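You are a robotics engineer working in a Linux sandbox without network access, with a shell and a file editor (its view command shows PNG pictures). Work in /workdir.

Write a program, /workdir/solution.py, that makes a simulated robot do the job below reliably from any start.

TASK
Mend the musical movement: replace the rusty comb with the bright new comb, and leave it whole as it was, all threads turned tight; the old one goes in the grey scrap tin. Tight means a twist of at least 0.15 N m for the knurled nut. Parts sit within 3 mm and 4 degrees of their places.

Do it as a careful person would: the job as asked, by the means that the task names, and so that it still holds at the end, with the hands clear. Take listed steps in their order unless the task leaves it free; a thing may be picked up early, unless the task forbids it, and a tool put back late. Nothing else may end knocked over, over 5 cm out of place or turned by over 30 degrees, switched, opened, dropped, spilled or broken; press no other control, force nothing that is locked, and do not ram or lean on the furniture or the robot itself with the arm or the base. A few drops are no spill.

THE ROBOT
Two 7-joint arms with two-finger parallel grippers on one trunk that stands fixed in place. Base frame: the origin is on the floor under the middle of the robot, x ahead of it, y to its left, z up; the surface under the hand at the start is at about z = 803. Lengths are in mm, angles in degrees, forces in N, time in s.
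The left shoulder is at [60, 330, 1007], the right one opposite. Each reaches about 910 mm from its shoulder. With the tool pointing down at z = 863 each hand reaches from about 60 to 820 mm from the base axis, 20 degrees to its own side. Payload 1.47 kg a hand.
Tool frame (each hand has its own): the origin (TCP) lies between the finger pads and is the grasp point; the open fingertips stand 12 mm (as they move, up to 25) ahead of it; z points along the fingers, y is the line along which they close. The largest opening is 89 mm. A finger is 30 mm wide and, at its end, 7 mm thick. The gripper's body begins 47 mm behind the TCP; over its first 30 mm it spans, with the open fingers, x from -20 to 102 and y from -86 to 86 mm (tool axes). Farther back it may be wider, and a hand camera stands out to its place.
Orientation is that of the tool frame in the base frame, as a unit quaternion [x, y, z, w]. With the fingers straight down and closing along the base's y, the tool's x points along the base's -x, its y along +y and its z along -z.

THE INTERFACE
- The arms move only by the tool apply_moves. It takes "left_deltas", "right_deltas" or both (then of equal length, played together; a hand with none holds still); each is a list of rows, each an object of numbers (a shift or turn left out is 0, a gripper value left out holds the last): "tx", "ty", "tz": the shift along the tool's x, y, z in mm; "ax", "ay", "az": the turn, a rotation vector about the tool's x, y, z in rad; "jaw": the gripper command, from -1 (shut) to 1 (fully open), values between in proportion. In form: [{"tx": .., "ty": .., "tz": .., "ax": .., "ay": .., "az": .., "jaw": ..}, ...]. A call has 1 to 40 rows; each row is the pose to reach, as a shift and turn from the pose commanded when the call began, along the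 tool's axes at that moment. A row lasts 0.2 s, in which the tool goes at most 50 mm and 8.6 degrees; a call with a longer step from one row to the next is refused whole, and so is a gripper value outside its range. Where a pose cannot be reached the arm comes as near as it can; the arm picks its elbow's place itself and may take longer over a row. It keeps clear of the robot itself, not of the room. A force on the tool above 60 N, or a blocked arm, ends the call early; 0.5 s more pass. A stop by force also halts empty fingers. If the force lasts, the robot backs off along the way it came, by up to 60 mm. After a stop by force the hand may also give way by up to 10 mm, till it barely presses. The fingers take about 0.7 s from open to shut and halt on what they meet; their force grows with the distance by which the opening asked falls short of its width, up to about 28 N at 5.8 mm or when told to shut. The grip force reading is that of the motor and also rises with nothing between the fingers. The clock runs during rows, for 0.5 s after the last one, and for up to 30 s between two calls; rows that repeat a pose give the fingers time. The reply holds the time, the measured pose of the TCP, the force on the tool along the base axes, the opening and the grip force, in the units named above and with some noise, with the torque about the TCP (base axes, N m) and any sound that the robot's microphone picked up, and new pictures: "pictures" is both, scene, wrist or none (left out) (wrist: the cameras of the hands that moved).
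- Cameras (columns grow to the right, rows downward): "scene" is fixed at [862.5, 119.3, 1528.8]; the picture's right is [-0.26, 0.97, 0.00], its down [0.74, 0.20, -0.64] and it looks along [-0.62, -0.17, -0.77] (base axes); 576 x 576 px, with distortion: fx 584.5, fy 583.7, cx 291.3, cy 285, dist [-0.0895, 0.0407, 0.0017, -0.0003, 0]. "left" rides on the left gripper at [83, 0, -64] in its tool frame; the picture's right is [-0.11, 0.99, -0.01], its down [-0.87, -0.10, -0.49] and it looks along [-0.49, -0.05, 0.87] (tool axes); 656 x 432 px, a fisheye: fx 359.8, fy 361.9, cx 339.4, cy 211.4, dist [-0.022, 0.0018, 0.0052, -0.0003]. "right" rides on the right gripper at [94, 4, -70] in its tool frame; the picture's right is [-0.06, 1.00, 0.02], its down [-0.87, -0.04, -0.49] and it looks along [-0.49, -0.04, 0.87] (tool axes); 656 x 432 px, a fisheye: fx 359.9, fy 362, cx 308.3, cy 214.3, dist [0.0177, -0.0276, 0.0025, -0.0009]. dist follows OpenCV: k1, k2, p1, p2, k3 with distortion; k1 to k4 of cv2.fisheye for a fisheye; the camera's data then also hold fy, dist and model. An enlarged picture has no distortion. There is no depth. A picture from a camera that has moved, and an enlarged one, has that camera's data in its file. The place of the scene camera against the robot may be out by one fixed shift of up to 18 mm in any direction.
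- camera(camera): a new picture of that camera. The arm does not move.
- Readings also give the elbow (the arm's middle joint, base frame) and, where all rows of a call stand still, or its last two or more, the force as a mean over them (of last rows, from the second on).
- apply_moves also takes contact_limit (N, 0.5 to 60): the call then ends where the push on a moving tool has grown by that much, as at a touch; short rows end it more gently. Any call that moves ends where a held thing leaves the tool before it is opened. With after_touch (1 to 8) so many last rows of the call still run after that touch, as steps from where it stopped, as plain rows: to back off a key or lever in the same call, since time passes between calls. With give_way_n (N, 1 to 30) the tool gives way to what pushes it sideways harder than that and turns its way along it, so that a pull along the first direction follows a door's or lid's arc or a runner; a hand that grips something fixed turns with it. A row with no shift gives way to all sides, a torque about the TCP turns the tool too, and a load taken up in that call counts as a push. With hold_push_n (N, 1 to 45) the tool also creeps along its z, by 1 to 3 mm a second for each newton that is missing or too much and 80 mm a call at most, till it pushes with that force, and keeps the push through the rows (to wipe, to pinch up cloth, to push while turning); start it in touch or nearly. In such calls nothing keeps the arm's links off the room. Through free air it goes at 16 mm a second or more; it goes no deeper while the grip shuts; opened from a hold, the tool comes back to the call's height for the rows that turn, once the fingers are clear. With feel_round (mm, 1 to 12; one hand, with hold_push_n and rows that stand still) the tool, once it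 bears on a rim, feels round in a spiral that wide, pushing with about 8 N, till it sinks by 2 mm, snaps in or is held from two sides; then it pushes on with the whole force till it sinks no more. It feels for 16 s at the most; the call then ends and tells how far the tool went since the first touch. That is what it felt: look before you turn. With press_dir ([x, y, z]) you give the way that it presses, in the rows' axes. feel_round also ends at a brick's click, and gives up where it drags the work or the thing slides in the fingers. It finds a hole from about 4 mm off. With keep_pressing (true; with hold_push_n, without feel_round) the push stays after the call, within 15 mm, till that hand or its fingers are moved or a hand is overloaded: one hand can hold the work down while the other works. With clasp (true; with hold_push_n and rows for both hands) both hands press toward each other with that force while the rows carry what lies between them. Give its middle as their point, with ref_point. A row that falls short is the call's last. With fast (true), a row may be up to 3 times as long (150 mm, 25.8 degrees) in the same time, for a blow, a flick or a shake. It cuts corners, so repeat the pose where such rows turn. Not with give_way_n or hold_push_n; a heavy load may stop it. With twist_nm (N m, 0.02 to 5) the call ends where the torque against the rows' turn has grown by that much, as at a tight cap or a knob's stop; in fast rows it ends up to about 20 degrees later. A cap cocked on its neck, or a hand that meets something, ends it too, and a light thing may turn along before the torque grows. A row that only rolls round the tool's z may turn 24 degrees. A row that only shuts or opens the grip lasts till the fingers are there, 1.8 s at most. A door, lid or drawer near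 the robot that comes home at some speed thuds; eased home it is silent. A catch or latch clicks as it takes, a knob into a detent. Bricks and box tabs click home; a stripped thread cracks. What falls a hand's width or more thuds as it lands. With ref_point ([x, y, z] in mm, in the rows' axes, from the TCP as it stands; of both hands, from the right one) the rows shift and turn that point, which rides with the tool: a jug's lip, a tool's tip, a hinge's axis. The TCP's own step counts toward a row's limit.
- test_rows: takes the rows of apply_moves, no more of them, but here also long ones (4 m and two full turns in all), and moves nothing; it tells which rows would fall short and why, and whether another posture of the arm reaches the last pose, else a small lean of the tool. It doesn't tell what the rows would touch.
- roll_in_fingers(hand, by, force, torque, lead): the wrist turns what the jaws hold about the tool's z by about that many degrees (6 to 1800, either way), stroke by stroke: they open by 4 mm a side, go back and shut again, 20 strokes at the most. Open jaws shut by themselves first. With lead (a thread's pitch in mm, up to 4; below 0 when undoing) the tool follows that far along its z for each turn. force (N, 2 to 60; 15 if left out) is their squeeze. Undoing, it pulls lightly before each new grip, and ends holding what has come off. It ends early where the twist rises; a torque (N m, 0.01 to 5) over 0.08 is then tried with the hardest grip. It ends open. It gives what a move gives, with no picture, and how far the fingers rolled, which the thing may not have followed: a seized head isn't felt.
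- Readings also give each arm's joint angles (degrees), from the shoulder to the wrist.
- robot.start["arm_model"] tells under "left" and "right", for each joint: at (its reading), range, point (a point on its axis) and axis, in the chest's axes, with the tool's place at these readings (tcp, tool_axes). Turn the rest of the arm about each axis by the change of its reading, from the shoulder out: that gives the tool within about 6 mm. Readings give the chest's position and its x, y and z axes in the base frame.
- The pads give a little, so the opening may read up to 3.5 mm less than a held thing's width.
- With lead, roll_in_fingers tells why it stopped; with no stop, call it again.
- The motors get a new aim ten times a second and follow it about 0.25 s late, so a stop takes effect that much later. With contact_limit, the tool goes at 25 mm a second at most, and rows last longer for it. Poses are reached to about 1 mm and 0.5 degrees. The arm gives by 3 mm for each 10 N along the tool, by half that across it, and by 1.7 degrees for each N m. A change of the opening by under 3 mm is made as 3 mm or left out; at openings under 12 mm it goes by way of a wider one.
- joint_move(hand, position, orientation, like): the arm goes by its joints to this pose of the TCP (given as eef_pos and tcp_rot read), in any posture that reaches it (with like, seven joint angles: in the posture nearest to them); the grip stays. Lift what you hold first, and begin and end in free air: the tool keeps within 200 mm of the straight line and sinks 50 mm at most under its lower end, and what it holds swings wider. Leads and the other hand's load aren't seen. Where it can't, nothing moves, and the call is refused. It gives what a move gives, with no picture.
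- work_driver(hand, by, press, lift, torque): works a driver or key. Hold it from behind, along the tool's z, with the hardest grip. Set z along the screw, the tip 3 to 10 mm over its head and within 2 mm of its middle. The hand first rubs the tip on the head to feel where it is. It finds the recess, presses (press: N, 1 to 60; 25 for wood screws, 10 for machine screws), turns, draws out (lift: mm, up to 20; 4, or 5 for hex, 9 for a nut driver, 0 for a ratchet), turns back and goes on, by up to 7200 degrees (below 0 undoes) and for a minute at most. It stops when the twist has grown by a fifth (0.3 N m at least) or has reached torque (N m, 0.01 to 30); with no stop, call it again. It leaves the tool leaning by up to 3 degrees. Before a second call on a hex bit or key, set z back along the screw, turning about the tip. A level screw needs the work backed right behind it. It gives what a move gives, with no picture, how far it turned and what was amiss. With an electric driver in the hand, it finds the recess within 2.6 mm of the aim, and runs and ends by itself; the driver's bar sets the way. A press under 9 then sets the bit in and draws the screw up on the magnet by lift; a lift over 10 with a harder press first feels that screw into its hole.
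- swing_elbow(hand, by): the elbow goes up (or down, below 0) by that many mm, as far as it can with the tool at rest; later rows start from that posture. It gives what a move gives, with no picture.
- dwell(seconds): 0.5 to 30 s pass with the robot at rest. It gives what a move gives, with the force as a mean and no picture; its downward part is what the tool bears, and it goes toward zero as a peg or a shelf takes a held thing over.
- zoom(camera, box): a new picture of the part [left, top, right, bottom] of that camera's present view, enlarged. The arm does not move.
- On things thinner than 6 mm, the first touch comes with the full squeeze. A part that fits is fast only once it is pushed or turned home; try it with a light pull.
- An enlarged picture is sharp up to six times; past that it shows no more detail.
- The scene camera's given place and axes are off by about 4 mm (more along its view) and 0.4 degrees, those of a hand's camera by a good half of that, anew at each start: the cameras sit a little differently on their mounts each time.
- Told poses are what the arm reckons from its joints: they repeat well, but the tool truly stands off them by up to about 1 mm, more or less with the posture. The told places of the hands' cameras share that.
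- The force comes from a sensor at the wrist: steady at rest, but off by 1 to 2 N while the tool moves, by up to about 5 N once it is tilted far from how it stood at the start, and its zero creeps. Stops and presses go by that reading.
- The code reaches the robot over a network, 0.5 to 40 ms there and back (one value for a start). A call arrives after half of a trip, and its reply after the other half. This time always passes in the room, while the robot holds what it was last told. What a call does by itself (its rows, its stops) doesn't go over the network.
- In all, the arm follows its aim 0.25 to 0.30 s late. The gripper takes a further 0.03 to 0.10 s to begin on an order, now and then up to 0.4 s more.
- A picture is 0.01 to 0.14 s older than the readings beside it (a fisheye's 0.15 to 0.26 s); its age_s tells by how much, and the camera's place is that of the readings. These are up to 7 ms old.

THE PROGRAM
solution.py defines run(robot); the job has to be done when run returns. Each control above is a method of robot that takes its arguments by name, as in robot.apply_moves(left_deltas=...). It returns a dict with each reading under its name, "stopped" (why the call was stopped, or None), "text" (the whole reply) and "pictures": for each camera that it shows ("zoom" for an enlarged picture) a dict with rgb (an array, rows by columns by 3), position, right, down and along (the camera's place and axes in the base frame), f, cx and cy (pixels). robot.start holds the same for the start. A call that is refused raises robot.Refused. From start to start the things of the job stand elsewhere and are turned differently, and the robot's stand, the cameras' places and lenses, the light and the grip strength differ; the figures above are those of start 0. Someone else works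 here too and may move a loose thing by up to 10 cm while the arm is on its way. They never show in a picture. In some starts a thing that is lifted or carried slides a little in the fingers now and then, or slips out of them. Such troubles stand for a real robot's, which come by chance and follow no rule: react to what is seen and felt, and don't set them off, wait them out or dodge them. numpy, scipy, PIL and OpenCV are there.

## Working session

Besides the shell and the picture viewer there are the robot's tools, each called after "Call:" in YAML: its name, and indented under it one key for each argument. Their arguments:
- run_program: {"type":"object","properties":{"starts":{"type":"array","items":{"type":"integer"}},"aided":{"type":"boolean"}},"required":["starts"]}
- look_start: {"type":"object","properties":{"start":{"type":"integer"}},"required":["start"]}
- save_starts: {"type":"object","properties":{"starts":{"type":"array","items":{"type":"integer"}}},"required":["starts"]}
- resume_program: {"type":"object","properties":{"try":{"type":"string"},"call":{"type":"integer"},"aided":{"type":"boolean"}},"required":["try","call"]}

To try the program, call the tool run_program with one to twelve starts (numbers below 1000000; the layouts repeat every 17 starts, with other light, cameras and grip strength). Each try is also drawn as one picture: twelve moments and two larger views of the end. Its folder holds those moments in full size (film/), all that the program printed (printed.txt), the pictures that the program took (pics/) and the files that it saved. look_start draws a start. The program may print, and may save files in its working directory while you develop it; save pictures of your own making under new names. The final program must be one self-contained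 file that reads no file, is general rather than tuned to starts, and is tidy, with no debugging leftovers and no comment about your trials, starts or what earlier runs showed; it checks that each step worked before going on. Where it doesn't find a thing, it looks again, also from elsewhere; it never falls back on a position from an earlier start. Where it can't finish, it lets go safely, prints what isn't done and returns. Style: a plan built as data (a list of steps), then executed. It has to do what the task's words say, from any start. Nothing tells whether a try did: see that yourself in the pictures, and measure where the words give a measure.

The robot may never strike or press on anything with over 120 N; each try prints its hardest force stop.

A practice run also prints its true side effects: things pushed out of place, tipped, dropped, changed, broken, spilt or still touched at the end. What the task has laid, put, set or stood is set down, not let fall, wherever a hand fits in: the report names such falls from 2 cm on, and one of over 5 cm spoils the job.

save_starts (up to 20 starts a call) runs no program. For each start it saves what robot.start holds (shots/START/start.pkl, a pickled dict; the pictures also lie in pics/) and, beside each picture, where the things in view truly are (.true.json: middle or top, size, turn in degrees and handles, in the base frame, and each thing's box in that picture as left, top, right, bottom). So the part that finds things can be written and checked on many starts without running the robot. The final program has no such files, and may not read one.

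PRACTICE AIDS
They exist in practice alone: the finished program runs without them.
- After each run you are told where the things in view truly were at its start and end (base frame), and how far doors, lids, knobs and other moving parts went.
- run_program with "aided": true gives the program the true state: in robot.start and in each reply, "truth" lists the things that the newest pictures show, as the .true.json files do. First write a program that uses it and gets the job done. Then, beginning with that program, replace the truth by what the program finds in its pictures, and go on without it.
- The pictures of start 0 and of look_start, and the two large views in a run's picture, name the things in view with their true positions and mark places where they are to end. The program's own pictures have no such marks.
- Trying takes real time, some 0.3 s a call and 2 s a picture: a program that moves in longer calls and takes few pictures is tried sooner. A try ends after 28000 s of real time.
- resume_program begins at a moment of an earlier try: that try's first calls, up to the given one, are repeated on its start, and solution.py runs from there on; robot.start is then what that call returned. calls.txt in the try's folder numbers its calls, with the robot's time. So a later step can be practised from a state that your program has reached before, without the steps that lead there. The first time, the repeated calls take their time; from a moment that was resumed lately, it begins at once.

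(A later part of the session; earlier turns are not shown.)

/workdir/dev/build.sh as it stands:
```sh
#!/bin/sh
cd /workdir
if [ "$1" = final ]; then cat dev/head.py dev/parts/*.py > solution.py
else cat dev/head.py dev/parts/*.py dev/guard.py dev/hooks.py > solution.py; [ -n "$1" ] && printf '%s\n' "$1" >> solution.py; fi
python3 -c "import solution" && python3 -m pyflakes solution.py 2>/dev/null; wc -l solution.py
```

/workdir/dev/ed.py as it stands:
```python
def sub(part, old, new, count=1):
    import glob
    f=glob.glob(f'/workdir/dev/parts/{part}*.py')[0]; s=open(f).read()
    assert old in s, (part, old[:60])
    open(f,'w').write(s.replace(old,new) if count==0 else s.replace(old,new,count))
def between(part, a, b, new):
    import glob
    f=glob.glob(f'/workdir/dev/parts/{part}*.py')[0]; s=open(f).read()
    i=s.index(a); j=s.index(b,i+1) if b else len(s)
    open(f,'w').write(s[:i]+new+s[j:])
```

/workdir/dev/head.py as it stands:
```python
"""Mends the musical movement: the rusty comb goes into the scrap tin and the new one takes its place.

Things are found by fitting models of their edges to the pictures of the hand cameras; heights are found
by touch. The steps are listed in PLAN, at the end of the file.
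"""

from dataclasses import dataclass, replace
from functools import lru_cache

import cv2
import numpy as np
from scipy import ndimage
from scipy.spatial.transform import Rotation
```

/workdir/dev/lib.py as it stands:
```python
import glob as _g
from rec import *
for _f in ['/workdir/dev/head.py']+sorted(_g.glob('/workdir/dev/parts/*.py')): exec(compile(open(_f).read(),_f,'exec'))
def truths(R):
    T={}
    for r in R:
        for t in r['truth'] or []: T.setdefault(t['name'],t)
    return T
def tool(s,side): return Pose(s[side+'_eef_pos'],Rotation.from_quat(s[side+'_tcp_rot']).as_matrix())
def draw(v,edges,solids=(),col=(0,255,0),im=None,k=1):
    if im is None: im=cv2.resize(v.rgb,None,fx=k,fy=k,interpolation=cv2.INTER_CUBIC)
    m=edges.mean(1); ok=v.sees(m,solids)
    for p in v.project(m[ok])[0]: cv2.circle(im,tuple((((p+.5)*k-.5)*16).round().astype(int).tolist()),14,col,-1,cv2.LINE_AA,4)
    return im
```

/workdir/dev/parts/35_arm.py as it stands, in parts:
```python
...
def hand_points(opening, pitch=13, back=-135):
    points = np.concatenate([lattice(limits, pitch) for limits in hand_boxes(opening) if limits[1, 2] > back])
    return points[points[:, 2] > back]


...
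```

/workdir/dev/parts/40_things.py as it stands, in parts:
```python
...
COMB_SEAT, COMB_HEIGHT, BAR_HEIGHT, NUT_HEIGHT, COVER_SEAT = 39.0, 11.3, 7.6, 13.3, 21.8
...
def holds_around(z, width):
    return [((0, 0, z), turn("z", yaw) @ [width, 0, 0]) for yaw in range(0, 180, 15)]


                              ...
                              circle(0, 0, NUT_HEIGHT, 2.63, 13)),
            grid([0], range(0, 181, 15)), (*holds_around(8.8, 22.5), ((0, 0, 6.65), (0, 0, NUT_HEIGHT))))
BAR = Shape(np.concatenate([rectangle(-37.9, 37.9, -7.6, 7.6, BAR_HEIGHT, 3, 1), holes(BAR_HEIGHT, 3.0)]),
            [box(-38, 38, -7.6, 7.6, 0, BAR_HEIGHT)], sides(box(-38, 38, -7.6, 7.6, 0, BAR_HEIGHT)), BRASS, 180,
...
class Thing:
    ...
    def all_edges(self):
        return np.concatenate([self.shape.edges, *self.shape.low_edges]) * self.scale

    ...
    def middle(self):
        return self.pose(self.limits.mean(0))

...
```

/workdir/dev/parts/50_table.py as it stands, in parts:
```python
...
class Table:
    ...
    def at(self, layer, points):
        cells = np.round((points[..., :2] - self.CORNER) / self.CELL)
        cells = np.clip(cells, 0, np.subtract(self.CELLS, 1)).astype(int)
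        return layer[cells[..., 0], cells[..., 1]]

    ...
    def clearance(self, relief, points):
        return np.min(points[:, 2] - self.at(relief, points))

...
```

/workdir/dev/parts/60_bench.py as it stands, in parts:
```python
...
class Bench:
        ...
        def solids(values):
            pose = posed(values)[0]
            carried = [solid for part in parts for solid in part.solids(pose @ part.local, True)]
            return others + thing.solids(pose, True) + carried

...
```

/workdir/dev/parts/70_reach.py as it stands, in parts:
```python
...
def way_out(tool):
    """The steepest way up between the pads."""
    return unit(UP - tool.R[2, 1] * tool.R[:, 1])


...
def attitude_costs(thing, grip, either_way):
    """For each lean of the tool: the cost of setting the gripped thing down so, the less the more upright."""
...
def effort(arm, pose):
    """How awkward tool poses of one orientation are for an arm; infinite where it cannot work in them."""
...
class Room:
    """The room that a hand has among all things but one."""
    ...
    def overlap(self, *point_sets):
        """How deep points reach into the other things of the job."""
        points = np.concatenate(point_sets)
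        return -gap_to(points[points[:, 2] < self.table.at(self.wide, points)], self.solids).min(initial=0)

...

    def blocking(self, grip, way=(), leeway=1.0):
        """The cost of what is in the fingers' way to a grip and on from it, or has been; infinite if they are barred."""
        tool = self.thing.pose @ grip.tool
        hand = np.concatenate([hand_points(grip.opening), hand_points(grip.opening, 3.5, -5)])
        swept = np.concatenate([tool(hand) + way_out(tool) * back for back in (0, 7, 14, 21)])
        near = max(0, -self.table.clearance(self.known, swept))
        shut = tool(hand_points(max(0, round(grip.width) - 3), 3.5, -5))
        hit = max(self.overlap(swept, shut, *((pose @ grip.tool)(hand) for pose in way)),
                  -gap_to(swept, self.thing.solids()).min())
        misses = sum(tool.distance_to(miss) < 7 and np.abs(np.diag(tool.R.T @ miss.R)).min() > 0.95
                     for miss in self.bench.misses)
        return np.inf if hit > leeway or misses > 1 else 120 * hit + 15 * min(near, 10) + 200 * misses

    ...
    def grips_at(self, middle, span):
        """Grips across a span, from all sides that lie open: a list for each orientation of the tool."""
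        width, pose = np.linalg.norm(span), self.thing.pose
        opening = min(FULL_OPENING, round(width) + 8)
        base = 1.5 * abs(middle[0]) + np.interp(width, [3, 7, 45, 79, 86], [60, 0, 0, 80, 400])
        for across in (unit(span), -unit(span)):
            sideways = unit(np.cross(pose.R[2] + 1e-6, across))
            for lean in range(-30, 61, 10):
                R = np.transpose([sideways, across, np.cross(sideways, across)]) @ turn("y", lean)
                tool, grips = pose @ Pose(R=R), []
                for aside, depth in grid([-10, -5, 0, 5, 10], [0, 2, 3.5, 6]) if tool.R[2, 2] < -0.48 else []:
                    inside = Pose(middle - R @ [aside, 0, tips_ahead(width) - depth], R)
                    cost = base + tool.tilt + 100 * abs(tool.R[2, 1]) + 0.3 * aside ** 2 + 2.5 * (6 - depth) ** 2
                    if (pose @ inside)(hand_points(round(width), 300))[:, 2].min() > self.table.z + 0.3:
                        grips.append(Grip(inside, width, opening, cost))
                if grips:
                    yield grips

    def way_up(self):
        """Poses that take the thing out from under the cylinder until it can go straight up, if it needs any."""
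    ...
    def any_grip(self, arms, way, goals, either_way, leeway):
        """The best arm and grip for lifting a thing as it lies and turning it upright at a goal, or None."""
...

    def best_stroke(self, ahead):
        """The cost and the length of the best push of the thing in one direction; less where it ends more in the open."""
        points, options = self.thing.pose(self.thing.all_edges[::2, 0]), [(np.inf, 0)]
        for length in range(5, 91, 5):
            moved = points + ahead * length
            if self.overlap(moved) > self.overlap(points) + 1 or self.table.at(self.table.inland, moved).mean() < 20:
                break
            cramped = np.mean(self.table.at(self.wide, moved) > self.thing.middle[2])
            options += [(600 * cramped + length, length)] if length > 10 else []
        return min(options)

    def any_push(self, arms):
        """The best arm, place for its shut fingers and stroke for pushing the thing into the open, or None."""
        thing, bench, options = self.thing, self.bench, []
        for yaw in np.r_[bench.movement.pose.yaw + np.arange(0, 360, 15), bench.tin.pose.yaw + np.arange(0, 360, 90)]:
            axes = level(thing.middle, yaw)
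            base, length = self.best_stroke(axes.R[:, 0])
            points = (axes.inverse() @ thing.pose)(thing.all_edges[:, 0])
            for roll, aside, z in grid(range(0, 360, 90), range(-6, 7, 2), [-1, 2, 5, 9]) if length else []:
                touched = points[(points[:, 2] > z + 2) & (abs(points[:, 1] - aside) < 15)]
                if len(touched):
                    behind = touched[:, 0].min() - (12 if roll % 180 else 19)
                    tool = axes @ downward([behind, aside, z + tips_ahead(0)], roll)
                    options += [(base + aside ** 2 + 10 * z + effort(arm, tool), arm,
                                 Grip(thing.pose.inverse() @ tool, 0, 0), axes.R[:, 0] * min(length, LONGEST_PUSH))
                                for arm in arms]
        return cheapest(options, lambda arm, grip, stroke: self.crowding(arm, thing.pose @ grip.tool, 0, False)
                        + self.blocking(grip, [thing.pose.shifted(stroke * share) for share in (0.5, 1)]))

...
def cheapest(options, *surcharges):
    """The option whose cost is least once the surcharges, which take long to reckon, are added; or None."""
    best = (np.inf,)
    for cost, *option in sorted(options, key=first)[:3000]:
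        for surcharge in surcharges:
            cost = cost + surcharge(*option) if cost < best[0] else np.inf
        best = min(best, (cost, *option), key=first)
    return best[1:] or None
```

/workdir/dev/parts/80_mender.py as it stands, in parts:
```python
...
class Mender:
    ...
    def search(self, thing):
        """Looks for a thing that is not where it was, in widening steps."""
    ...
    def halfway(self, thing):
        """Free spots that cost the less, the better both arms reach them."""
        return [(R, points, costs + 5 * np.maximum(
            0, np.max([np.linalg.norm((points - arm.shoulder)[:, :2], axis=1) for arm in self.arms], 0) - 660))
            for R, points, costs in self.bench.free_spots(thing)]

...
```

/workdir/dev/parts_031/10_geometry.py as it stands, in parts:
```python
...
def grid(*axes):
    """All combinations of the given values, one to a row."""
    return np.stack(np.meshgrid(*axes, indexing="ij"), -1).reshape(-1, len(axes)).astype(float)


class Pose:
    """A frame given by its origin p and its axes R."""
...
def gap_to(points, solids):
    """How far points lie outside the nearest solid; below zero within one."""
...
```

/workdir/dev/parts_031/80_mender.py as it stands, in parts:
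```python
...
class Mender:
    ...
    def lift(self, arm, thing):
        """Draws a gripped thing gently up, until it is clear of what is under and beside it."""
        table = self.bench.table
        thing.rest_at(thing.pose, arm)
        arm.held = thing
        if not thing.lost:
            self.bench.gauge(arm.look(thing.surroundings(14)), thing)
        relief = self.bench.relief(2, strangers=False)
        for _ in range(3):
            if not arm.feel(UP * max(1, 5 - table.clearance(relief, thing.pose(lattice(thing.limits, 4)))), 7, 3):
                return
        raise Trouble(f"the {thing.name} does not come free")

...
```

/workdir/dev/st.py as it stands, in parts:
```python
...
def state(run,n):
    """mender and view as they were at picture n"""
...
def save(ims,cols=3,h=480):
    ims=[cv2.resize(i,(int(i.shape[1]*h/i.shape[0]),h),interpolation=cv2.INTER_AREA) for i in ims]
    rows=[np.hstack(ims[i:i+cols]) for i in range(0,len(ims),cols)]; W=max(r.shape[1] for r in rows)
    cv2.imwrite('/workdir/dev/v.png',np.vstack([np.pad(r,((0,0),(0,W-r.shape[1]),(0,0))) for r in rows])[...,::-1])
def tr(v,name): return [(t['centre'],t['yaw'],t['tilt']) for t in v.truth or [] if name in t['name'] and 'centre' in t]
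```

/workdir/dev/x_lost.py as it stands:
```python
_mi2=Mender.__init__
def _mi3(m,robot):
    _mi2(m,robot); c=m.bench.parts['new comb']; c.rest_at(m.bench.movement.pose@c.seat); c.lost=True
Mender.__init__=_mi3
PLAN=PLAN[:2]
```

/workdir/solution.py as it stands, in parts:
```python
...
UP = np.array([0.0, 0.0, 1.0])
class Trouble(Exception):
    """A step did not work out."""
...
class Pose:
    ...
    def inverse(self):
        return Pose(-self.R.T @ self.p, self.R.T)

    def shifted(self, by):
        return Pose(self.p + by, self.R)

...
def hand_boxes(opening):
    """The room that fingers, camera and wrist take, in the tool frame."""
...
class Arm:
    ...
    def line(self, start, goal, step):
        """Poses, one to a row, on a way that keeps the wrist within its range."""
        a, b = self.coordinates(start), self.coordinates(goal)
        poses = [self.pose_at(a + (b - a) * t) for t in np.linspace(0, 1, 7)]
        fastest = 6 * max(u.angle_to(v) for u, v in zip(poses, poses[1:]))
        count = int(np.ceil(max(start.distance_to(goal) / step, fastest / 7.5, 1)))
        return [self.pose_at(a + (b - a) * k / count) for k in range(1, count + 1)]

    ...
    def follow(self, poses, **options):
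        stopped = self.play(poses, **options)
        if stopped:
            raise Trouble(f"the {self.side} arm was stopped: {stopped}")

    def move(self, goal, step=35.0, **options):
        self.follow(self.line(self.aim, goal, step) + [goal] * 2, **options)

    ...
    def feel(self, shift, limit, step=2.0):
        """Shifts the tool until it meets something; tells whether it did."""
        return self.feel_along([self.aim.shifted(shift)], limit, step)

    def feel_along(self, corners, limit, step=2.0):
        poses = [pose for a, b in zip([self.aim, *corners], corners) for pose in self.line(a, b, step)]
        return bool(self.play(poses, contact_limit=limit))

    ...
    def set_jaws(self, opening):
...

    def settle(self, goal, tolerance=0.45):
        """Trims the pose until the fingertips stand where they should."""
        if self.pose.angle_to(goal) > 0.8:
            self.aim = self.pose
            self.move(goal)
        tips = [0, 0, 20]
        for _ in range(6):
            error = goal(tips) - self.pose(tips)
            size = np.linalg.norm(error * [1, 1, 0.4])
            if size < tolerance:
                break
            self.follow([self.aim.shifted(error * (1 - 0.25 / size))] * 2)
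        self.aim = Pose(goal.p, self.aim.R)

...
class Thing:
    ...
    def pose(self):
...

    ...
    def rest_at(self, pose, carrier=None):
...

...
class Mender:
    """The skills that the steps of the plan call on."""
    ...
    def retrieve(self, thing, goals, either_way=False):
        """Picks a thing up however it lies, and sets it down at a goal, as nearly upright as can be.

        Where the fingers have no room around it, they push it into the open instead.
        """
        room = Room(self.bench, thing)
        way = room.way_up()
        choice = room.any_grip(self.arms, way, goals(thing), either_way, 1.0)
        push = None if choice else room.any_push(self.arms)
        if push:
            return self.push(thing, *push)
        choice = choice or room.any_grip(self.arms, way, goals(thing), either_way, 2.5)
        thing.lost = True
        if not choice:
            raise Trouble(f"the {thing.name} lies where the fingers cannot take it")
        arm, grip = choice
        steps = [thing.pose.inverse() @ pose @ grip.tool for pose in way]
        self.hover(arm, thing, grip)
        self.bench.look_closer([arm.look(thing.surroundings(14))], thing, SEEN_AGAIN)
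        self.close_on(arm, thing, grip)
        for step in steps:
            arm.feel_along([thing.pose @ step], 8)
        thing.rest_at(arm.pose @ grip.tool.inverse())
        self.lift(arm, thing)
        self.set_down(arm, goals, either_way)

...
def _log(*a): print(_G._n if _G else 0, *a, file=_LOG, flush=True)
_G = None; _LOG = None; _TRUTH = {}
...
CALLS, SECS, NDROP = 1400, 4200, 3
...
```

```bash
cd /workdir/runs/036_start209; grep -v "see movement" log.txt | cut -c1-190 | uniq -f1 | head -40; grep "limit': [78]" moves.txt | sed 's/ real [0-9]*//; s/ M \[[^]]*\]//; s/ J \[[^]]*\]//' | cut -c1-160; cd /workdir/dev; python3 resume.py 034_start219 256 'fit the new comb' x_lost.py
```

```text
0   lens left [ 0.76  2.11 -1.28]
0   lens right [-2.05  3.97 -0.42]
0 STEP recover t 1163.6 real 3 cpu 0
1 STEP fit the new comb t 1165.7 real 4 cpu 0
10   see new comb True r100 best 0.74 up 0.94  L[0, -6, 34, 0, -1, -20] (607.4 9.4 841.3 y-134.3 t20.4) hue 0.00  ERR -0.3 1.7 6.7 y-0 T21
19   see new comb True r28 best 0.78 up 0.94  L[0, -6, 34, 0, 0, -20] (607.7 9.3 841.2 y-134.1 t19.9) hue 0.00  ERR -0.2 1.4 6.7 y-0 T21
19   any ('right', 'w 85.2 cost 453 block 0 way 4 lee 1.0', '(599.7 17.2 853.7 y136.0 t20.0)', [119]) cpu 24
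25   see new comb closer 0.82 (608.5 8.7 842.3 y-134.1 t19.9) hue -0.12  ERR 0.3 0.4 7.8 y-0 T21
28   grip new comb right 85.3 w 85.2 roll 103 tilt 20 stretch 559 dz 0.1
32 TROUBLE the new comb does not come free
37   lower new comb 9.5 (557.1 96.8 813.4 y-134.1 t15.9) up 0.96 tool tilt 24
51   see new comb True r100 best 0.82 up 1.00  L[-29, -103, 0, 0, 0, 0] (555.4 97.2 806.4 y-134.3 t0.0) hue 0.02  ERR -1.0 -0.3 0.4 y-0 T0
60   see new comb True r28 best 0.78 up 1.00  L[-29, -102, 0, -1, 0, 0] (555.7 97.2 806.4 y-134.4 t0.0) hue 0.02  ERR -0.9 -0.5 0.4 y-0 T0
66   see new comb True 0.93 0.94 (556.3 96.9 806.4 y-134.3 t0.0) hue 0.03  ERR -0.5 -1.3 0.4 y-0 T0
70   grip new comb right 21.3 w 21.2 roll 5 tilt 0 stretch 584 dz -0.1
71   see new comb closer 0.88 0.81 0.81 0.51 0.95 (556.4 97.5 806.4 y-134.3 t0.0) hue 0.01 inhand (-0.1 -0.0 29.2 y180.0 t0.2) ERR -0.7 -1.7 0.4 y-0 T0
74   see new comb True 0.95 0.81 0.95 0.95 0.26 0.17 (593.0 21.2 887.3 y-133.7 t0.1) hue 0.04 inhand (-0.1 0.1 29.3 y180.0 t0.2) ERR -0.3 -1.0 0.3 y0 T0
79   lower new comb -0.3 (594.2 19.9 846.3 y-134.0 t0.0) 
82   see new comb True 0.84 (594.2 19.7 846.3 y-134.0 t0.0) hue 0.06 local (0.0 -0.0 -0.0 y-0.0 t0.0) ERR -0.6 -1.4 0.3 y-0 T0
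82 END t 1364.2 real 213 cpu 41
29 right t 1250.2 rows 12 {'contact_limit': 8} p [600.3, 16.5, 864.4] F [-0.5, 0.6, -2.2] open 85.3 stopped in row 10 (right hand): the force on the tool change
30 right t 1251.6 rows 13 {'contact_limit': 7} p [599.8, 16.4, 866.6] F [1.2, -0.5, -1.7] open 85.3 stopped in row 4 (right hand): the force on the tool changed
31 right t 1252.9 rows 12 {'contact_limit': 7} p [599.2, 17.0, 867.7] F [-0.4, -0.6, -2.0] open 85.3 stopped in row 4 (right hand): the force on the tool change
32 right t 1254.2 rows 12 {'contact_limit': 7} p [599.5, 16.7, 869.1] F [0.7, -1.0, -1.3] open 85.3 stopped in row 4 (right hand): the force on the tool changed
72 right t 1349.0 rows 2 {'contact_limit': 7} p [556.6, 97.4, 840.0] F [-0.2, 0.4, -1.7] open 21.3  
2116 solution.py
```

Call:
resume_program:
  try: "032_start219"
  call: 254
  aided: true

```text
start 219: the program ran to its end; ended at 867 s after 158 calls; force stops 0; side effects: the hand isn't clear of new comb; picture: runs/037_start219/film.png
truly, at the start (base frame, mm): bright new comb middle [378.0, 29.0, 810.0], turned -30.0 degrees; brass clamp bar middle [598.0, -38.0, 857.0], turned -176.0 degrees; clear dust cover middle [600.0, -61.0, 865.0], turned -176.0 degrees; knurled nut middle [624.0, -36.0, 867.0], turned -176.0 degrees; knurled nut middle [572.0, -40.0, 867.0], turned -176.0 degrees; rusty comb middle [599.0, -48.0, 848.0], turned -176.0 degrees; scrap tin top [392.0, -99.0, 808.0], turned 174.0 degrees; lighter trigger middle [418.0, -237.0, 834.0], slid to -0.0 (shut 0.0, open 3.0); long gas lighter middle [387.0, -239.0, 816.0], turned -177.0 degrees; grey scrap tin middle [392.0, -99.0, 815.0], turned 174.0 degrees; candle snuffer middle [405.0, -337.0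, 823.0], turned 159.0 degrees; plant jug middle [597.0, -268.0, 864.0], turned -58.0 degrees; musical movement middle [600.0, -61.0, 837.0], turned -176.0 degrees; pillar candle middle [485.0, -484.0, 851.0], turned 110.0 degrees; pillar candle middle [269.0, -523.0, 837.0], turned 137.0 degrees
truly, at the end (base frame, mm): bright new comb middle [599.0, -48.0, 848.0], turned -175.0 degrees; brass clamp bar middle [461.0, 1.0, 808.0], turned -152.0 degrees; clear dust cover middle [738.0, -174.0, 844.0], turned -152.0 degrees; knurled nut middle [545.0, 37.0, 811.0], turned -148.0 degrees; knurled nut middle [485.0, -100.0, 811.0], turned 125.0 degrees; rusty comb middle [398.0, -107.0, 813.0], turned 174.0 degrees; scrap tin top [392.0, -99.0, 808.0], turned 174.0 degrees; musical movement middle [599.0, -62.0, 837.0], turned -175.0 degrees; plant jug middle [597.0, -268.0, 864.0], turned -58.0 degrees; grey scrap tin middle [392.0, -99.0, 815.0], turned 174.0 degrees; long gas lighter middle [387.0, -239.0, 816.0], turned -177.0 degrees; lighter trigger middle [418.0, -237.0, 834.0], slid to -0.0 (shut 0.0, open 3.0); pillar candle middle [269.0, -523.0, 837.0], turned 137.0 degrees; music box crank middle [647.0, -364.0, 829.0], turned to -0.0 degrees (shut 0.0, open 360.0); candle snuffer middle [405.0, -337.0, 823.0], turned 159.0 degrees; pillar candle middle [485.0, -484.0, 851.0], turned 110.0 degrees
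truly, parts that move: lighter trigger slides from 0 (shut) to 3 (open) mm: -0 at the start, -0 to -0 on the way, -0 at the end; music box crank turns from 0 (shut) to 360 (open) degrees: -0 at the start, -0 to -0 on the way, -0 at the end; music box lid turns from 0 (shut) to 100 (open) degrees: -0 at the start, -0 to -0 on the way, -0 at the end; typewriter stop key slides from 0 (shut) to 12 (open) mm: -0 at the start, -0 to -0 on the way, -0 at the end; typewriter space bar slides from 0 (shut) to 10 (open) mm: -0 at the start, -0 to -0 on the way, -0 at the end
The movement is mended.
```

```bash
cd /workdir/runs/037_start219; grep -v "see movement" log.txt | cut -c1-190 | uniq -f1 | head -40
```

```text
0   lens left [-1.84  0.73  4.88]
0   lens right [-1.14  0.05 -0.18]
0 STEP recover t 483.3 real 2 cpu 1
1 STEP fit the new comb t 485.3 real 3 cpu 1
10   see new comb True r100 best 0.84 up -0.44  L[0, 0, 52, 0, 0, -116] (600.1 -62.3 855.2 y-175.4 t63.8) hue 0.07  ERR 2.9 -1.2 21.4 y-0 T121
19   see new comb True r28 best 0.89 up -0.50  L[0, -1, 53, 0, 0, -120] (600.1 -61.7 855.7 y-175.4 t60.0) hue 0.07  ERR 3.9 -1.6 22.2 y-0 T121
19   any ('left', 'w 81.2 cost 311 block 4 way 0 lee 1.0', '(599.5 -54.1 865.6 y-85.4 t10.0)', [538, 660, 465]) cpu 26
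25   see new comb closer 0.92 (599.0 -60.9 856.2 y-175.4 t60.0) hue 0.20  ERR -5.1 -0.9 22.7 y-0 T121
28   grip new comb left 81.3 w 81.2 roll -50 tilt 10 stretch 566 dz -0.3
33   lower new comb 0.4 (395.9 41.1 831.0 y172.4 t67.1) up 0.39 tool tilt 63
44   see new comb True r100 best 0.85 up -1.00  L[194, -145, 11, -12, 0, 178] (399.9 63.7 815.1 y172.4 t2.0) hue 0.13  ERR 0.5 0.1 11.5 y0 T180
53   see new comb True r28 best 0.82 up -1.00  L[194, -145, 11, -12, 0, 179] (399.6 63.7 815.0 y172.3 t1.4) hue 0.14  ERR 0.3 0.3 11.2 y0 T180
53   any ('right', 'w 39.9 cost 93 block 0 way 0 lee 1.0', '(390.8 74.3 830.2 y-10.2 t60.0)', [600, 557]) cpu 44
59   see new comb closer 0.83 (399.9 62.6 814.9 y172.3 t1.4) hue 0.05  ERR 0.4 -0.6 11.1 y0 T180
68   grip new comb right 40.0 w 39.9 roll -59 tilt 60 stretch 374 dz 0.5
73   lower new comb 0.6 (368.7 4.7 846.2 y76.6 t84.3) up -0.10 tool tilt 25
87   see new comb True r100 best 0.69 up -0.01  L[234, -81, 42, -141, -88, -102] (366.0 -0.9 844.7 y43.6 t89.6) hue 0.15  ERR -2.4 -5.7 40.4 y41 T90
96   see new comb True r28 best 0.64 up -0.00  L[232, -82, 42, 1, -90, 117] (367.5 0.0 845.0 y-174.8 t89.9) hue 0.14  ERR -0.6 -6.0 41.0 y-178 T90
96   any ('right', 'w 39.9 cost 18 block 0 way 0 lee 1.0', '(370.1 14.0 861.4 y122.2 t10.0)', [241, 361, 166]) cpu 65
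102   see new comb closer 0.79 (367.7 0.1 845.0 y-174.8 t89.9) hue 0.04  ERR -6.1 -1.0 41.1 y-178 T90
111   grip new comb right 39.7 w 39.9 roll 74 tilt 10 stretch 413 dz 0.5
116   lower new comb -1.8 (394.4 42.2 816.1 y172.5 t17.1) up 0.96 tool tilt 63
130   see new comb True r100 best 0.85 up 1.00  L[197, -124, 0, -12, 0, 0] (398.1 42.9 804.1 y172.1 t0.0) hue 0.13  ERR -0.1 0.3 0.1 y0 T0
139   see new comb True r28 best 0.81 up 1.00  L[197, -124, 0, -12, 0, 0] (398.2 42.9 804.1 y172.1 t0.0) hue 0.13  ERR 0.0 0.2 0.1 y0 T0
142   see new comb True 0.91 0.91 (397.9 42.7 804.1 y172.2 t0.0) hue 0.16  ERR -0.4 -0.1 0.1 y0 T0
145   grip new comb left 20.5 w 20.2 roll 33 tilt 0 stretch 375 dz -0.5
146   see new comb closer 0.83 0.75 0.75 0.40 0.93 (397.8 42.6 804.1 y172.2 t0.1) hue 0.13 inhand (0.2 0.1 28.6 y-179.7 t0.1) ERR -0.5 -0.2 0.1 y0 T0
149   see new comb True 0.90 0.90 0.90 0.89 0.17 0.19 (597.3 -39.1 882.5 y-175.5 t0.2) hue 0.22 inhand (0.2 0.3 28.7 y-179.7 t0.1) ERR 0.1 0.1 0.6 y-0 T0
153   lower new comb 0.1 (597.8 -38.6 842.1 y-175.6 t0.0) 
156   see new comb True 0.82 (597.8 -38.8 842.1 y-175.6 t0.0) hue 0.20 local (0.0 -0.0 -0.0 y0.0 t0.0) ERR -0.5 -0.5 0.1 y-1 T0
156 END t 866.7 real 338 cpu 82
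```

```bash
cd /workdir/dev
python3 - <<'E'
from ed import *
sub('80_mender','''        arm.feel_along([thing.pose @ step for step in steps], 8)
        thing.rest_at(arm.pose @ grip.tool.inverse() if steps else thing.pose)
''','''        for step in steps:
            arm.feel_along([thing.pose @ step], 8)
        thing.rest_at(arm.pose @ grip.tool.inverse())
''')
sub('80_mender','''        for _ in range(3):
            if not arm.feel(UP * max(1, 5''','''        for _ in range(6):
            if not arm.feel(UP * max(1, 5''')
E
cat > drops2.py <<'E'

# ======== drop injection over the movement
_rng = np.random.default_rng()
_W = {'set the first nut aside': 1, 'set the second nut aside': 1, 'take off the clamp bar': 1.5, 'put the rusty comb in the tin': 2, 'fit the new comb': 3,
      'put the clamp bar back': 2, 'put the second nut on its stud': 1, 'put the first nut on its stud': 1}
_TODO = set(_rng.choice(list(_W), NDROP, replace=False, p=np.array(list(_W.values())) / sum(_W.values())))
_carry = Mender.carry_over
def _carry2(m, arm, goals):
    if _G.tag not in _TODO or arm.held.lost: return _carry(m, arm, goals)
    t = arm.held; b = m.bench
    got = []; arm.follow = lambda poses: got.extend(poses)
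    try: _carry(m, arm, goals)
    finally: del arm.follow
    fine = [(i, p) for i, (a, c) in enumerate(zip(got, got[1:])) for p in arm.line(a, c, 2)]
    seat = (b.movement.pose @ t.seat).p
    near = [(i, p) for i, p in fine if 2 < np.linalg.norm(((p @ t.local).p - seat)[:2]) < 35]
    if not near: return _carry(m, arm, goals)
    _TODO.discard(_G.tag)
    want = _rng.choice([3, 3, 6, 12, 20, 30])
    i, p = min(near, key=lambda ip: abs(np.linalg.norm(((ip[1] @ t.local).p - seat)[:2]) - want))
    arm.follow(got[:i + 1] + [p])
    _log('DROP', t.name, 'at local', b.movement.pose.inverse()(t.pose.p).round())
    arm.set_jaws(t.width + 12); arm.move(arm.aim.shifted(UP * 30)); arm.set_jaws(0)
    raise Trouble('not dropped')
Mender.carry_over = _carry2
E
sh build.sh 'CALLS, SECS, NDROP = 1400, 4200, 3'; cat drops2.py >> ../solution.py; cd ..; python3 -c "import solution"
```

```text
2117 solution.py
```

Call:
run_program:
  starts: [208]
  aided: true

```text
start 208: the program ran to its end; ended at 3241 s after 1206 calls; force stops 0; side effects: none; picture: runs/038_start208/film.png
truly, at the start (base frame, mm): bright new comb middle [636.0, -98.0, 801.0], turned 4.0 degrees; brass clamp bar middle [597.0, -190.0, 851.0], turned 152.0 degrees; clear dust cover middle [586.0, -211.0, 860.0], turned 152.0 degrees; knurled nut middle [622.0, -202.0, 863.0], turned 38.0 degrees; knurled nut middle [573.0, -177.0, 861.0], turned 152.0 degrees; rusty comb middle [592.0, -199.0, 841.0], turned 152.0 degrees; scrap tin top [374.0, -134.0, 798.0], turned 169.0 degrees; lighter trigger middle [383.0, -301.0, 825.0], slid to -0.0 (shut 0.0, open 3.0); long gas lighter middle [352.0, -295.0, 807.0], turned 168.0 degrees; candle snuffer middle [381.0, -403.0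, 812.0], turned 141.0 degrees; plant jug middle [540.0, -418.0, 855.0], turned -115.0 degrees; pillar candle middle [361.0, -545.0, 845.0], turned 143.0 degrees; grey scrap tin middle [374.0, -134.0, 805.0], turned 169.0 degrees; pillar candle middle [250.0, -592.0, 828.0], turned 141.0 degrees; music box crank middle [580.0, -478.0, 818.0], turned to -0.0 degrees (shut 0.0, open 360.0); musical movement middle [586.0, -211.0, 830.0], turned 152.0 degrees
truly, at the end (base frame, mm): bright new comb middle [636.0, -98.0, 801.0], turned 4.0 degrees; brass clamp bar middle [597.0, -189.0, 851.0], turned 153.0 degrees; clear dust cover middle [780.0, -295.0, 837.0], turned 152.0 degrees; knurled nut middle [621.0, -202.0, 863.0], turned 39.0 degrees; knurled nut middle [555.0, -190.0, 828.0], turned -133.0 degrees; rusty comb middle [592.0, -199.0, 841.0], turned 153.0 degrees; scrap tin top [374.0, -134.0, 798.0], turned 169.0 degrees; pillar candle middle [361.0, -545.0, 845.0], turned 143.0 degrees; lighter trigger middle [383.0, -301.0, 825.0], slid to -0.0 (shut 0.0, open 3.0); candle snuffer middle [381.0, -403.0, 812.0], turned 141.0 degrees; pillar candle middle [250.0, -592.0, 828.0], turned 141.0 degrees; long gas lighter middle [352.0, -295.0, 807.0], turned 168.0 degrees; plant jug middle [540.0, -418.0, 855.0], turned -115.0 degrees; music box crank middle [580.0, -478.0, 818.0], turned to -0.0 degrees (shut 0.0, open 360.0)
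truly, parts that move: lighter trigger slides from 0 (shut) to 3 (open) mm: -0 at the start, -0 to -0 on the way, -0 at the end; music box crank turns from 0 (shut) to 360 (open) degrees: -0 at the start, -0 to -0 on the way, -0 at the end; music box lid turns from 0 (shut) to 100 (open) degrees: -0 at the start, -0 to -0 on the way, -0 at the end; typewriter carriage slides from 0 (shut) to 137 (open) mm: 0 at the start, 0 to 0 on the way, 0 at the end; typewriter P key slides from 0 (shut) to 12 (open) mm: -0 at the start, -0 to -0 on the way, -0 at the end; typewriter 0 key slides from 0 (shut) to 12 (open) mm: -0 at the start, -0 to -0 on the way, -0 at the end; typewriter O key slides from 0 (shut) to 12 (open) mm: -0 at the start, -0 to -0 on the way, -0 at the end; typewriter 9 key slides from 0 (shut) to 12 (open) mm: -0 at the start, -0 to -0 on the way, -0 at the end
set the first nut aside: the first nut slipped out of the fingers
set the first nut aside: the first nut is not to be seen
set the first nut aside: the first nut is not to be seen
set the first nut aside: the first nut is not to be seen
set the first nut aside: the first nut is not to be seen
set the first nut aside: the first nut is not to be seen
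set the first nut aside: the first nut is not to be seen
Not done: set the first nut aside; undo the second nut; set the second nut aside; take off the clamp bar; put the rusty comb in the tin; fit the new comb; put the clamp bar back; put the second nut on its stud; tighten the second nut; put the first nut on its stud; tighten the first nut; put the cover back; take the hands away
```

```bash
cd /workdir/dev; grep -A14 DROP ../runs/038_start208/log.txt | cut -c1-190; cat > t.py <<'E'
from st import *
import re
run='038_start208'; n0=int(re.search(r'(\d+) DROP',open(f'../runs/{run}/log.txt').read())[1])
ns=[n for n in sorted(int(f.split('/')[-1][:-4]) for f in glob.glob(f'../runs/{run}/rec/*.pkl')) if n>n0][:6]; print(ns)
S=[state(run,n) for n in ns]; print(tr(S[0][2],'nut'))
save([s[2].rgb for s in S],3,520)
E
python3 t.py
```

```text
122 DROP first nut at local [ 31. -24.  83.]
125 TROUBLE the first nut slipped out of the fingers
136   see movement closer 0.74 (584.9 -210.9 794.3 y152.7 t0.0) hue -1.20  ERR 0.1 0.1 -0.7 y-0 T0
136   see first nut True r100 best 0.70 up -1.00  L[53, -9, 40, -175, -1, 179] (540.7 -177.2 835.5 y-22.4 t1.4) hue -1.24  ERR -0.1 0.3 14.5 y117 T180
145   see movement closer 0.69 (584.9 -211.2 794.3 y152.6 t0.0) hue -1.24  ERR -0.2 0.2 -0.7 y-0 T0
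145   see first nut True r28 best 0.72 up -1.00  L[53, -9, 40, -175, -1, 179] (540.7 -177.3 835.7 y-22.7 t1.3) hue -1.25  ERR -0.2 0.3 14.7 y116 T180
145   any None cpu 79
145   push ('right', '(75.2 -21.5 58.0 y-120.0 t0.0)', array([-13.,   7.,   0.])) cpu 84
162   see movement True 0.82 0.82 (584.3 -210.8 794.3 y152.6 t0.0) hue -1.22  ERR -0.7 0.3 -0.7 y-0 T0
171   see movement closer 0.73 (584.8 -211.0 794.3 y152.6 t0.0) hue -1.19  ERR 0.0 0.2 -0.7 y-0 T0
171   see first nut True r100 best 0.71 up -1.00  L[44, -5, 40, -176, 1, 178] (546.8 -185.9 835.4 y-23.3 t1.9) hue -1.22  ERR 0.2 0.1 14.4 y110 T180
183   see movement closer 0.72 (585.0 -211.4 794.3 y152.7 t0.0) hue -1.26  ERR -0.3 0.1 -0.7 y-0 T0
183   see first nut True r28 best 0.72 up -1.00  L[44, -5, 40, 158, 1, 178] (546.7 -186.0 835.4 y-49.6 t2.3) hue -1.27  ERR 0.1 0.3 14.4 y83 T180
183   any None cpu 111
183   push ('right', '(69.4 -4.8 57.7 y-90.0 t0.0)', array([-15.,  -0.,   0.])) cpu 114
[130, 133, 136, 139, 142, 145]
[([621.0, -202.0, 863.0], 39.0, 0), ([541.0, -177.0, 828.0], -139.0, 180), ([696.0, -488.0, 829.0], 175.0, 0)]
```

View /workdir/dev/v.png

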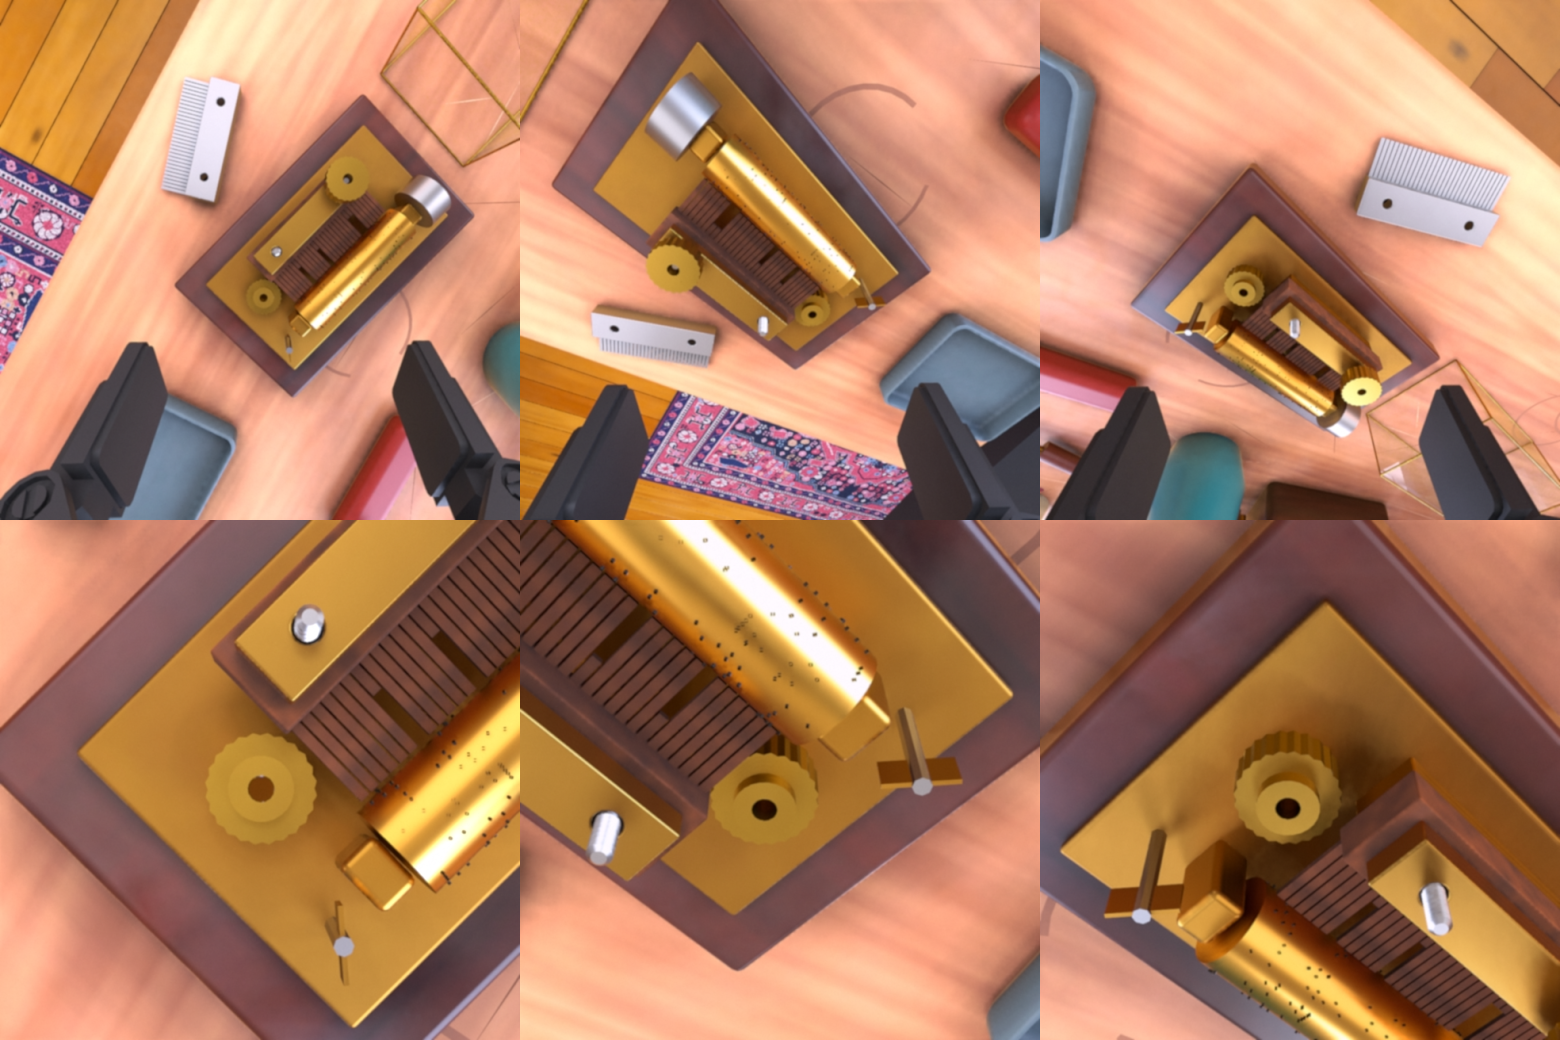

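```bash
cd /workdir/dev; cat > t.py <<'E'
from st import *
import time
m,a,v=state('038_start208',145); b=m.bench; t=b.parts['first nut']; mv=b.movement
f=lambda p:np.r_[(mv.pose.inverse()@p).p/mv.scale,Rotation.from_matrix((mv.pose.inverse()@p).R).as_euler('ZYX',degrees=True)].round()
room=Room(b,t); way=room.way_up(); print(f(t.pose),[f(p) for p in way[-1:]],mv.scale)
O=[]
for hold in t.shape.holds:
    for grips in room.grips_at(*np.multiply(hold,t.scale)):
        for g in grips:
            e=[effort(arm,t.pose@g.tool) for arm in m.arms]
            O+=[(g.cost+attitude_costs(t,g,False).min()+x,g) for x in e if np.isfinite(min(e))]
O.sort(key=first); print(len(O)); t0=time.time(); k=0
for i,(c,g) in enumerate(O):
    bl=room.blocking(g,way,1.0)
    if np.isfinite(bl) and k<8: k+=1; print(i,round(c) if np.isfinite(c) else c,round(bl),f(t.pose@g.tool@Pose([0,0,25])))
print(time.time()-t0)
E
python3 t.py
```

```text
[  53.   -9.   40. -175.   -1.  179.] [] [1.04 1.04 1.04]
8286
28.788670778274536
```

```bash
cd /workdir/dev; python3 - <<'E'
from ed import *
sub('40_things','''grid([0], range(0, 181, 15)), (*holds_around(8.8, 22.5), ((0, 0, 6.65), (0, 0, NUT_HEIGHT))))''','''grid([0], range(0, 181, 15)),
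            (*holds_around(8.8, 22.5), *holds_around(1.5, 12.6)[::2], ((0, 0, 6.65), (0, 0, NUT_HEIGHT))))''')
sub('70_reach','round(width) + 8)','round(width) + 6)')
between('70_reach','    def blocking(','        misses = sum(','''    def blocking(self, grip, way=(), leeway=1.0):
        """The cost of what is or has been in the fingers' way to a grip and on from it; infinite where it bars them."""
        tool, tips = self.thing.pose @ grip.tool, hand_points(grip.opening, 3.5, -5)
        if self.overlap(tool(tips[::5])) > leeway:
            return np.inf
        hand, shut = np.concatenate([hand_points(grip.opening), tips]), hand_points(round(grip.width) - 3, 3.5, -5)
        swept = np.concatenate([tool(hand) + way_out(tool) * back for back in (0, 7, 14, 21)])
        near = max(0, -self.table.clearance(self.known, swept))
        hit = max(self.overlap(swept, tool(shut), *((pose @ grip.tool)(hand) for pose in way)),
                  -gap_to(swept, self.thing.solids()).min())
''')
between('70_reach','    def best_stroke(','    def any_push(','''    def best_stroke(self, ahead):
        """The cost and the length of the push in one direction that best brings the thing into the open."""
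        points, options, cramped = self.thing.pose(self.thing.all_edges[::2, 0]), [(np.inf, 0)], []
        for length in range(0, 91, 5):
            moved = points + ahead * length
            if self.overlap(moved) > self.overlap(points) + 1 or self.table.at(self.table.inland, moved).mean() < 20:
                break
            cramped.append(np.mean(self.table.at(self.wide, moved) > self.thing.middle[2]))
            if length > 10 and cramped[-1] < 0.8 * cramped[0]:
                options.append((600 * cramped[-1] + length, length))
        return min(options)

''')
sub('70_reach','sorted(options, key=first)[:3000]','sorted(options, key=first)[:12000]')
sub('70_reach','''        return -gap_to(points[points[:, 2] < self.table.at(self.wide, points)], self.solids).min(initial=0)''','''        points = points[points[:, 2] < self.table.at(self.wide, points)]
        return -gap_to(points, self.solids).min(initial=0) if len(points) else 0''')
E
cat >> drops2.py <<'E'
_stations = Mender.stations
Mender.stations = lambda m, p: _stations(m, p)[:4]
class _Stop(BaseException): pass
_N = []
_tinit2 = Trouble.__init__
def _tinit3(self, *a):
    _tinit2(self, *a); _N.append(a[0])
    if sum('not to be seen' in x or 'cannot take' in x for x in _N) > 1: raise _Stop()
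Trouble.__init__ = _tinit3
_run2 = run
def run(robot):
    try: _run2(robot)
    except (_Stop, SystemError): print('STOPPED', _G.tag, _N[-1:])
E
cat > t.py <<'E'
from st import *
import time
for n in (145,183):
    m,a,v=state('038_start208',n); b=m.bench; t=b.parts['first nut']; mv=b.movement
    f=lambda p:np.r_[(mv.pose.inverse()@p).p/mv.scale,Rotation.from_matrix((mv.pose.inverse()@p).R).as_euler('ZYX',degrees=True)].round()
    room=Room(b,t); t0=time.time(); way=room.way_up(); r=room.any_grip(m.arms,way,m.halfway(t),False,1.0)
    print(f(t.pose),r and (r[1].width,r[1].cost,room.blocking(r[1]),f(t.pose@r[1].tool@Pose([0,0,25]))),room.any_push(m.arms),time.time()-t0)
E
python3 t.py; python3 t_show.py | grep -v way
```

```text
[  53.   -9.   40. -175.   -1.  179.] (np.float64(13.069433353613453), np.float64(85.38747604837518), np.float64(254.70793843937898), array([  47.,  -10.,   41., -173.,  -60.,  177.])) None 10.237223625183105
[  44.   -5.   40. -176.    1.  178.] None None 12.835069179534912
scale 1.0225243633191976
   grip right 85.2 502 0 tip [   0.  -14.   38.  -90.   20. -180.] 3.4
   grip left 85.2 512 12 tip [  -0.    4.   51.   90.  -60. -180.] 4.6
   none 4.0
   push ('right', array([ 56.,  -7.,  28., 180.,   0., 180.]), array([-34.,   0.,   0.])) 4.9
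   grip right 23.0 140 115 tip [ 20. -13.  37. -90. -20. 180.] 9.7
   grip right 23.0 130 10 tip [ 20. -13.  38. -90. -10. 180.] 2.8
scale 0.9748659245507656
   grip left 81.2 278 29 tip [  0.   1.  44.  90. -50. 180.] 4.0
   grip left 81.2 244 55 tip [ -0.   3.  45.  90. -40. 180.] 2.4
   none 3.5
   push ('right', array([ 57.,  -7.,  28., 180.,   0., 180.]), array([-34.,   0.,   0.])) 4.0
   grip left 21.9 170 98 tip [ 20.   3.  42.  90. -50. 180.] 9.2
   grip right 21.9 100 150 tip [  20.  -13.   40.  -90.  -30. -180.] 3.4
```

```bash
cd /workdir/dev; python3 - <<'E'
from ed import *
sub('40_things','holds_around(1.5, 12.6)','holds_around(3.7, 12.6)')
sub('70_reach','''        hit = max(self.overlap(swept, tool(shut), *((pose @ grip.tool)(hand) for pose in way)),
                  -gap_to(swept, self.thing.solids()).min())
''','''        holding = [(grip.tool, limits) for limits in hand_boxes(grip.width + 1.5)]
        hit = max(self.overlap(swept, tool(shut), *((pose @ grip.tool)(hand) for pose in way)),
                  -gap_to(swept, self.thing.solids()).min(), -gap_to(self.thing.all_edges[:, 0], holding).min())
''')
E
python3 t.py
sh build.sh 'CALLS, SECS, NDROP = 1300, 3600, 3'; cat drops2.py >> ../solution.py; cd ..; python3 -c "import solution"
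cat > dev/dsum.py <<'E'
import sys,glob,re
for f in sorted(glob.glob(f'/workdir/runs/{sys.argv[1]}*/log.txt')):
    out=[]
    for l in open(f):
        n=l.split()[0]
        if 'DROP' in l: out.append(f'\n  {n} '+re.sub(r'\s+',' ',l[l.index('DROP'):].replace('at local','').replace('.','')))
        elif ' r28 ' in l: m=re.search(r'(True|False) r28 best (\S+).*L(\[.*?\])',l); out.append(m[3].replace(' ','')+m[2][1:] if m[1]=='True' else 'no28'+m[2][1:])
        elif ' False r100 ' in l: out.append('no'+re.search(r'best \d(\S+)',l)[1])
        elif ' any ' in l: m=re.search(r"w (\S+) .*way (\d) lee (\S+)'.* t(\d+)",l); out.append(f'g{m[1]}t{m[4]}'+('W' if m[2]!='0' else '')+('L' if m[3]!='1.0' else '') if m else 'nogrip')
        elif ' push ' in l: out.append('nopush' if 'None' in l else 'PUSH')
        elif 'TROUBLE' in l and not ('slipped' in l and out and 'DROP' in out[-1]): out.append(f'!{n}'+l[l.index('TROUBLE')+7:].replace(' the','').rstrip()[:34])
        elif ' END ' in l: out.append('\n  END '+n)
    print(f.split('/')[-2],' '.join(out))
E
```

```text
[  53.   -9.   40. -175.   -1.  179.] (np.float64(13.069433353613453), np.float64(123.54575941887968), np.float64(150.0), array([  62.,   -9.,   36.,    5.,   -0., -179.])) None 12.98593020439148
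[  44.   -5.   40. -176.    1.  178.] None None 10.821972846984863
2122 solution.py
```

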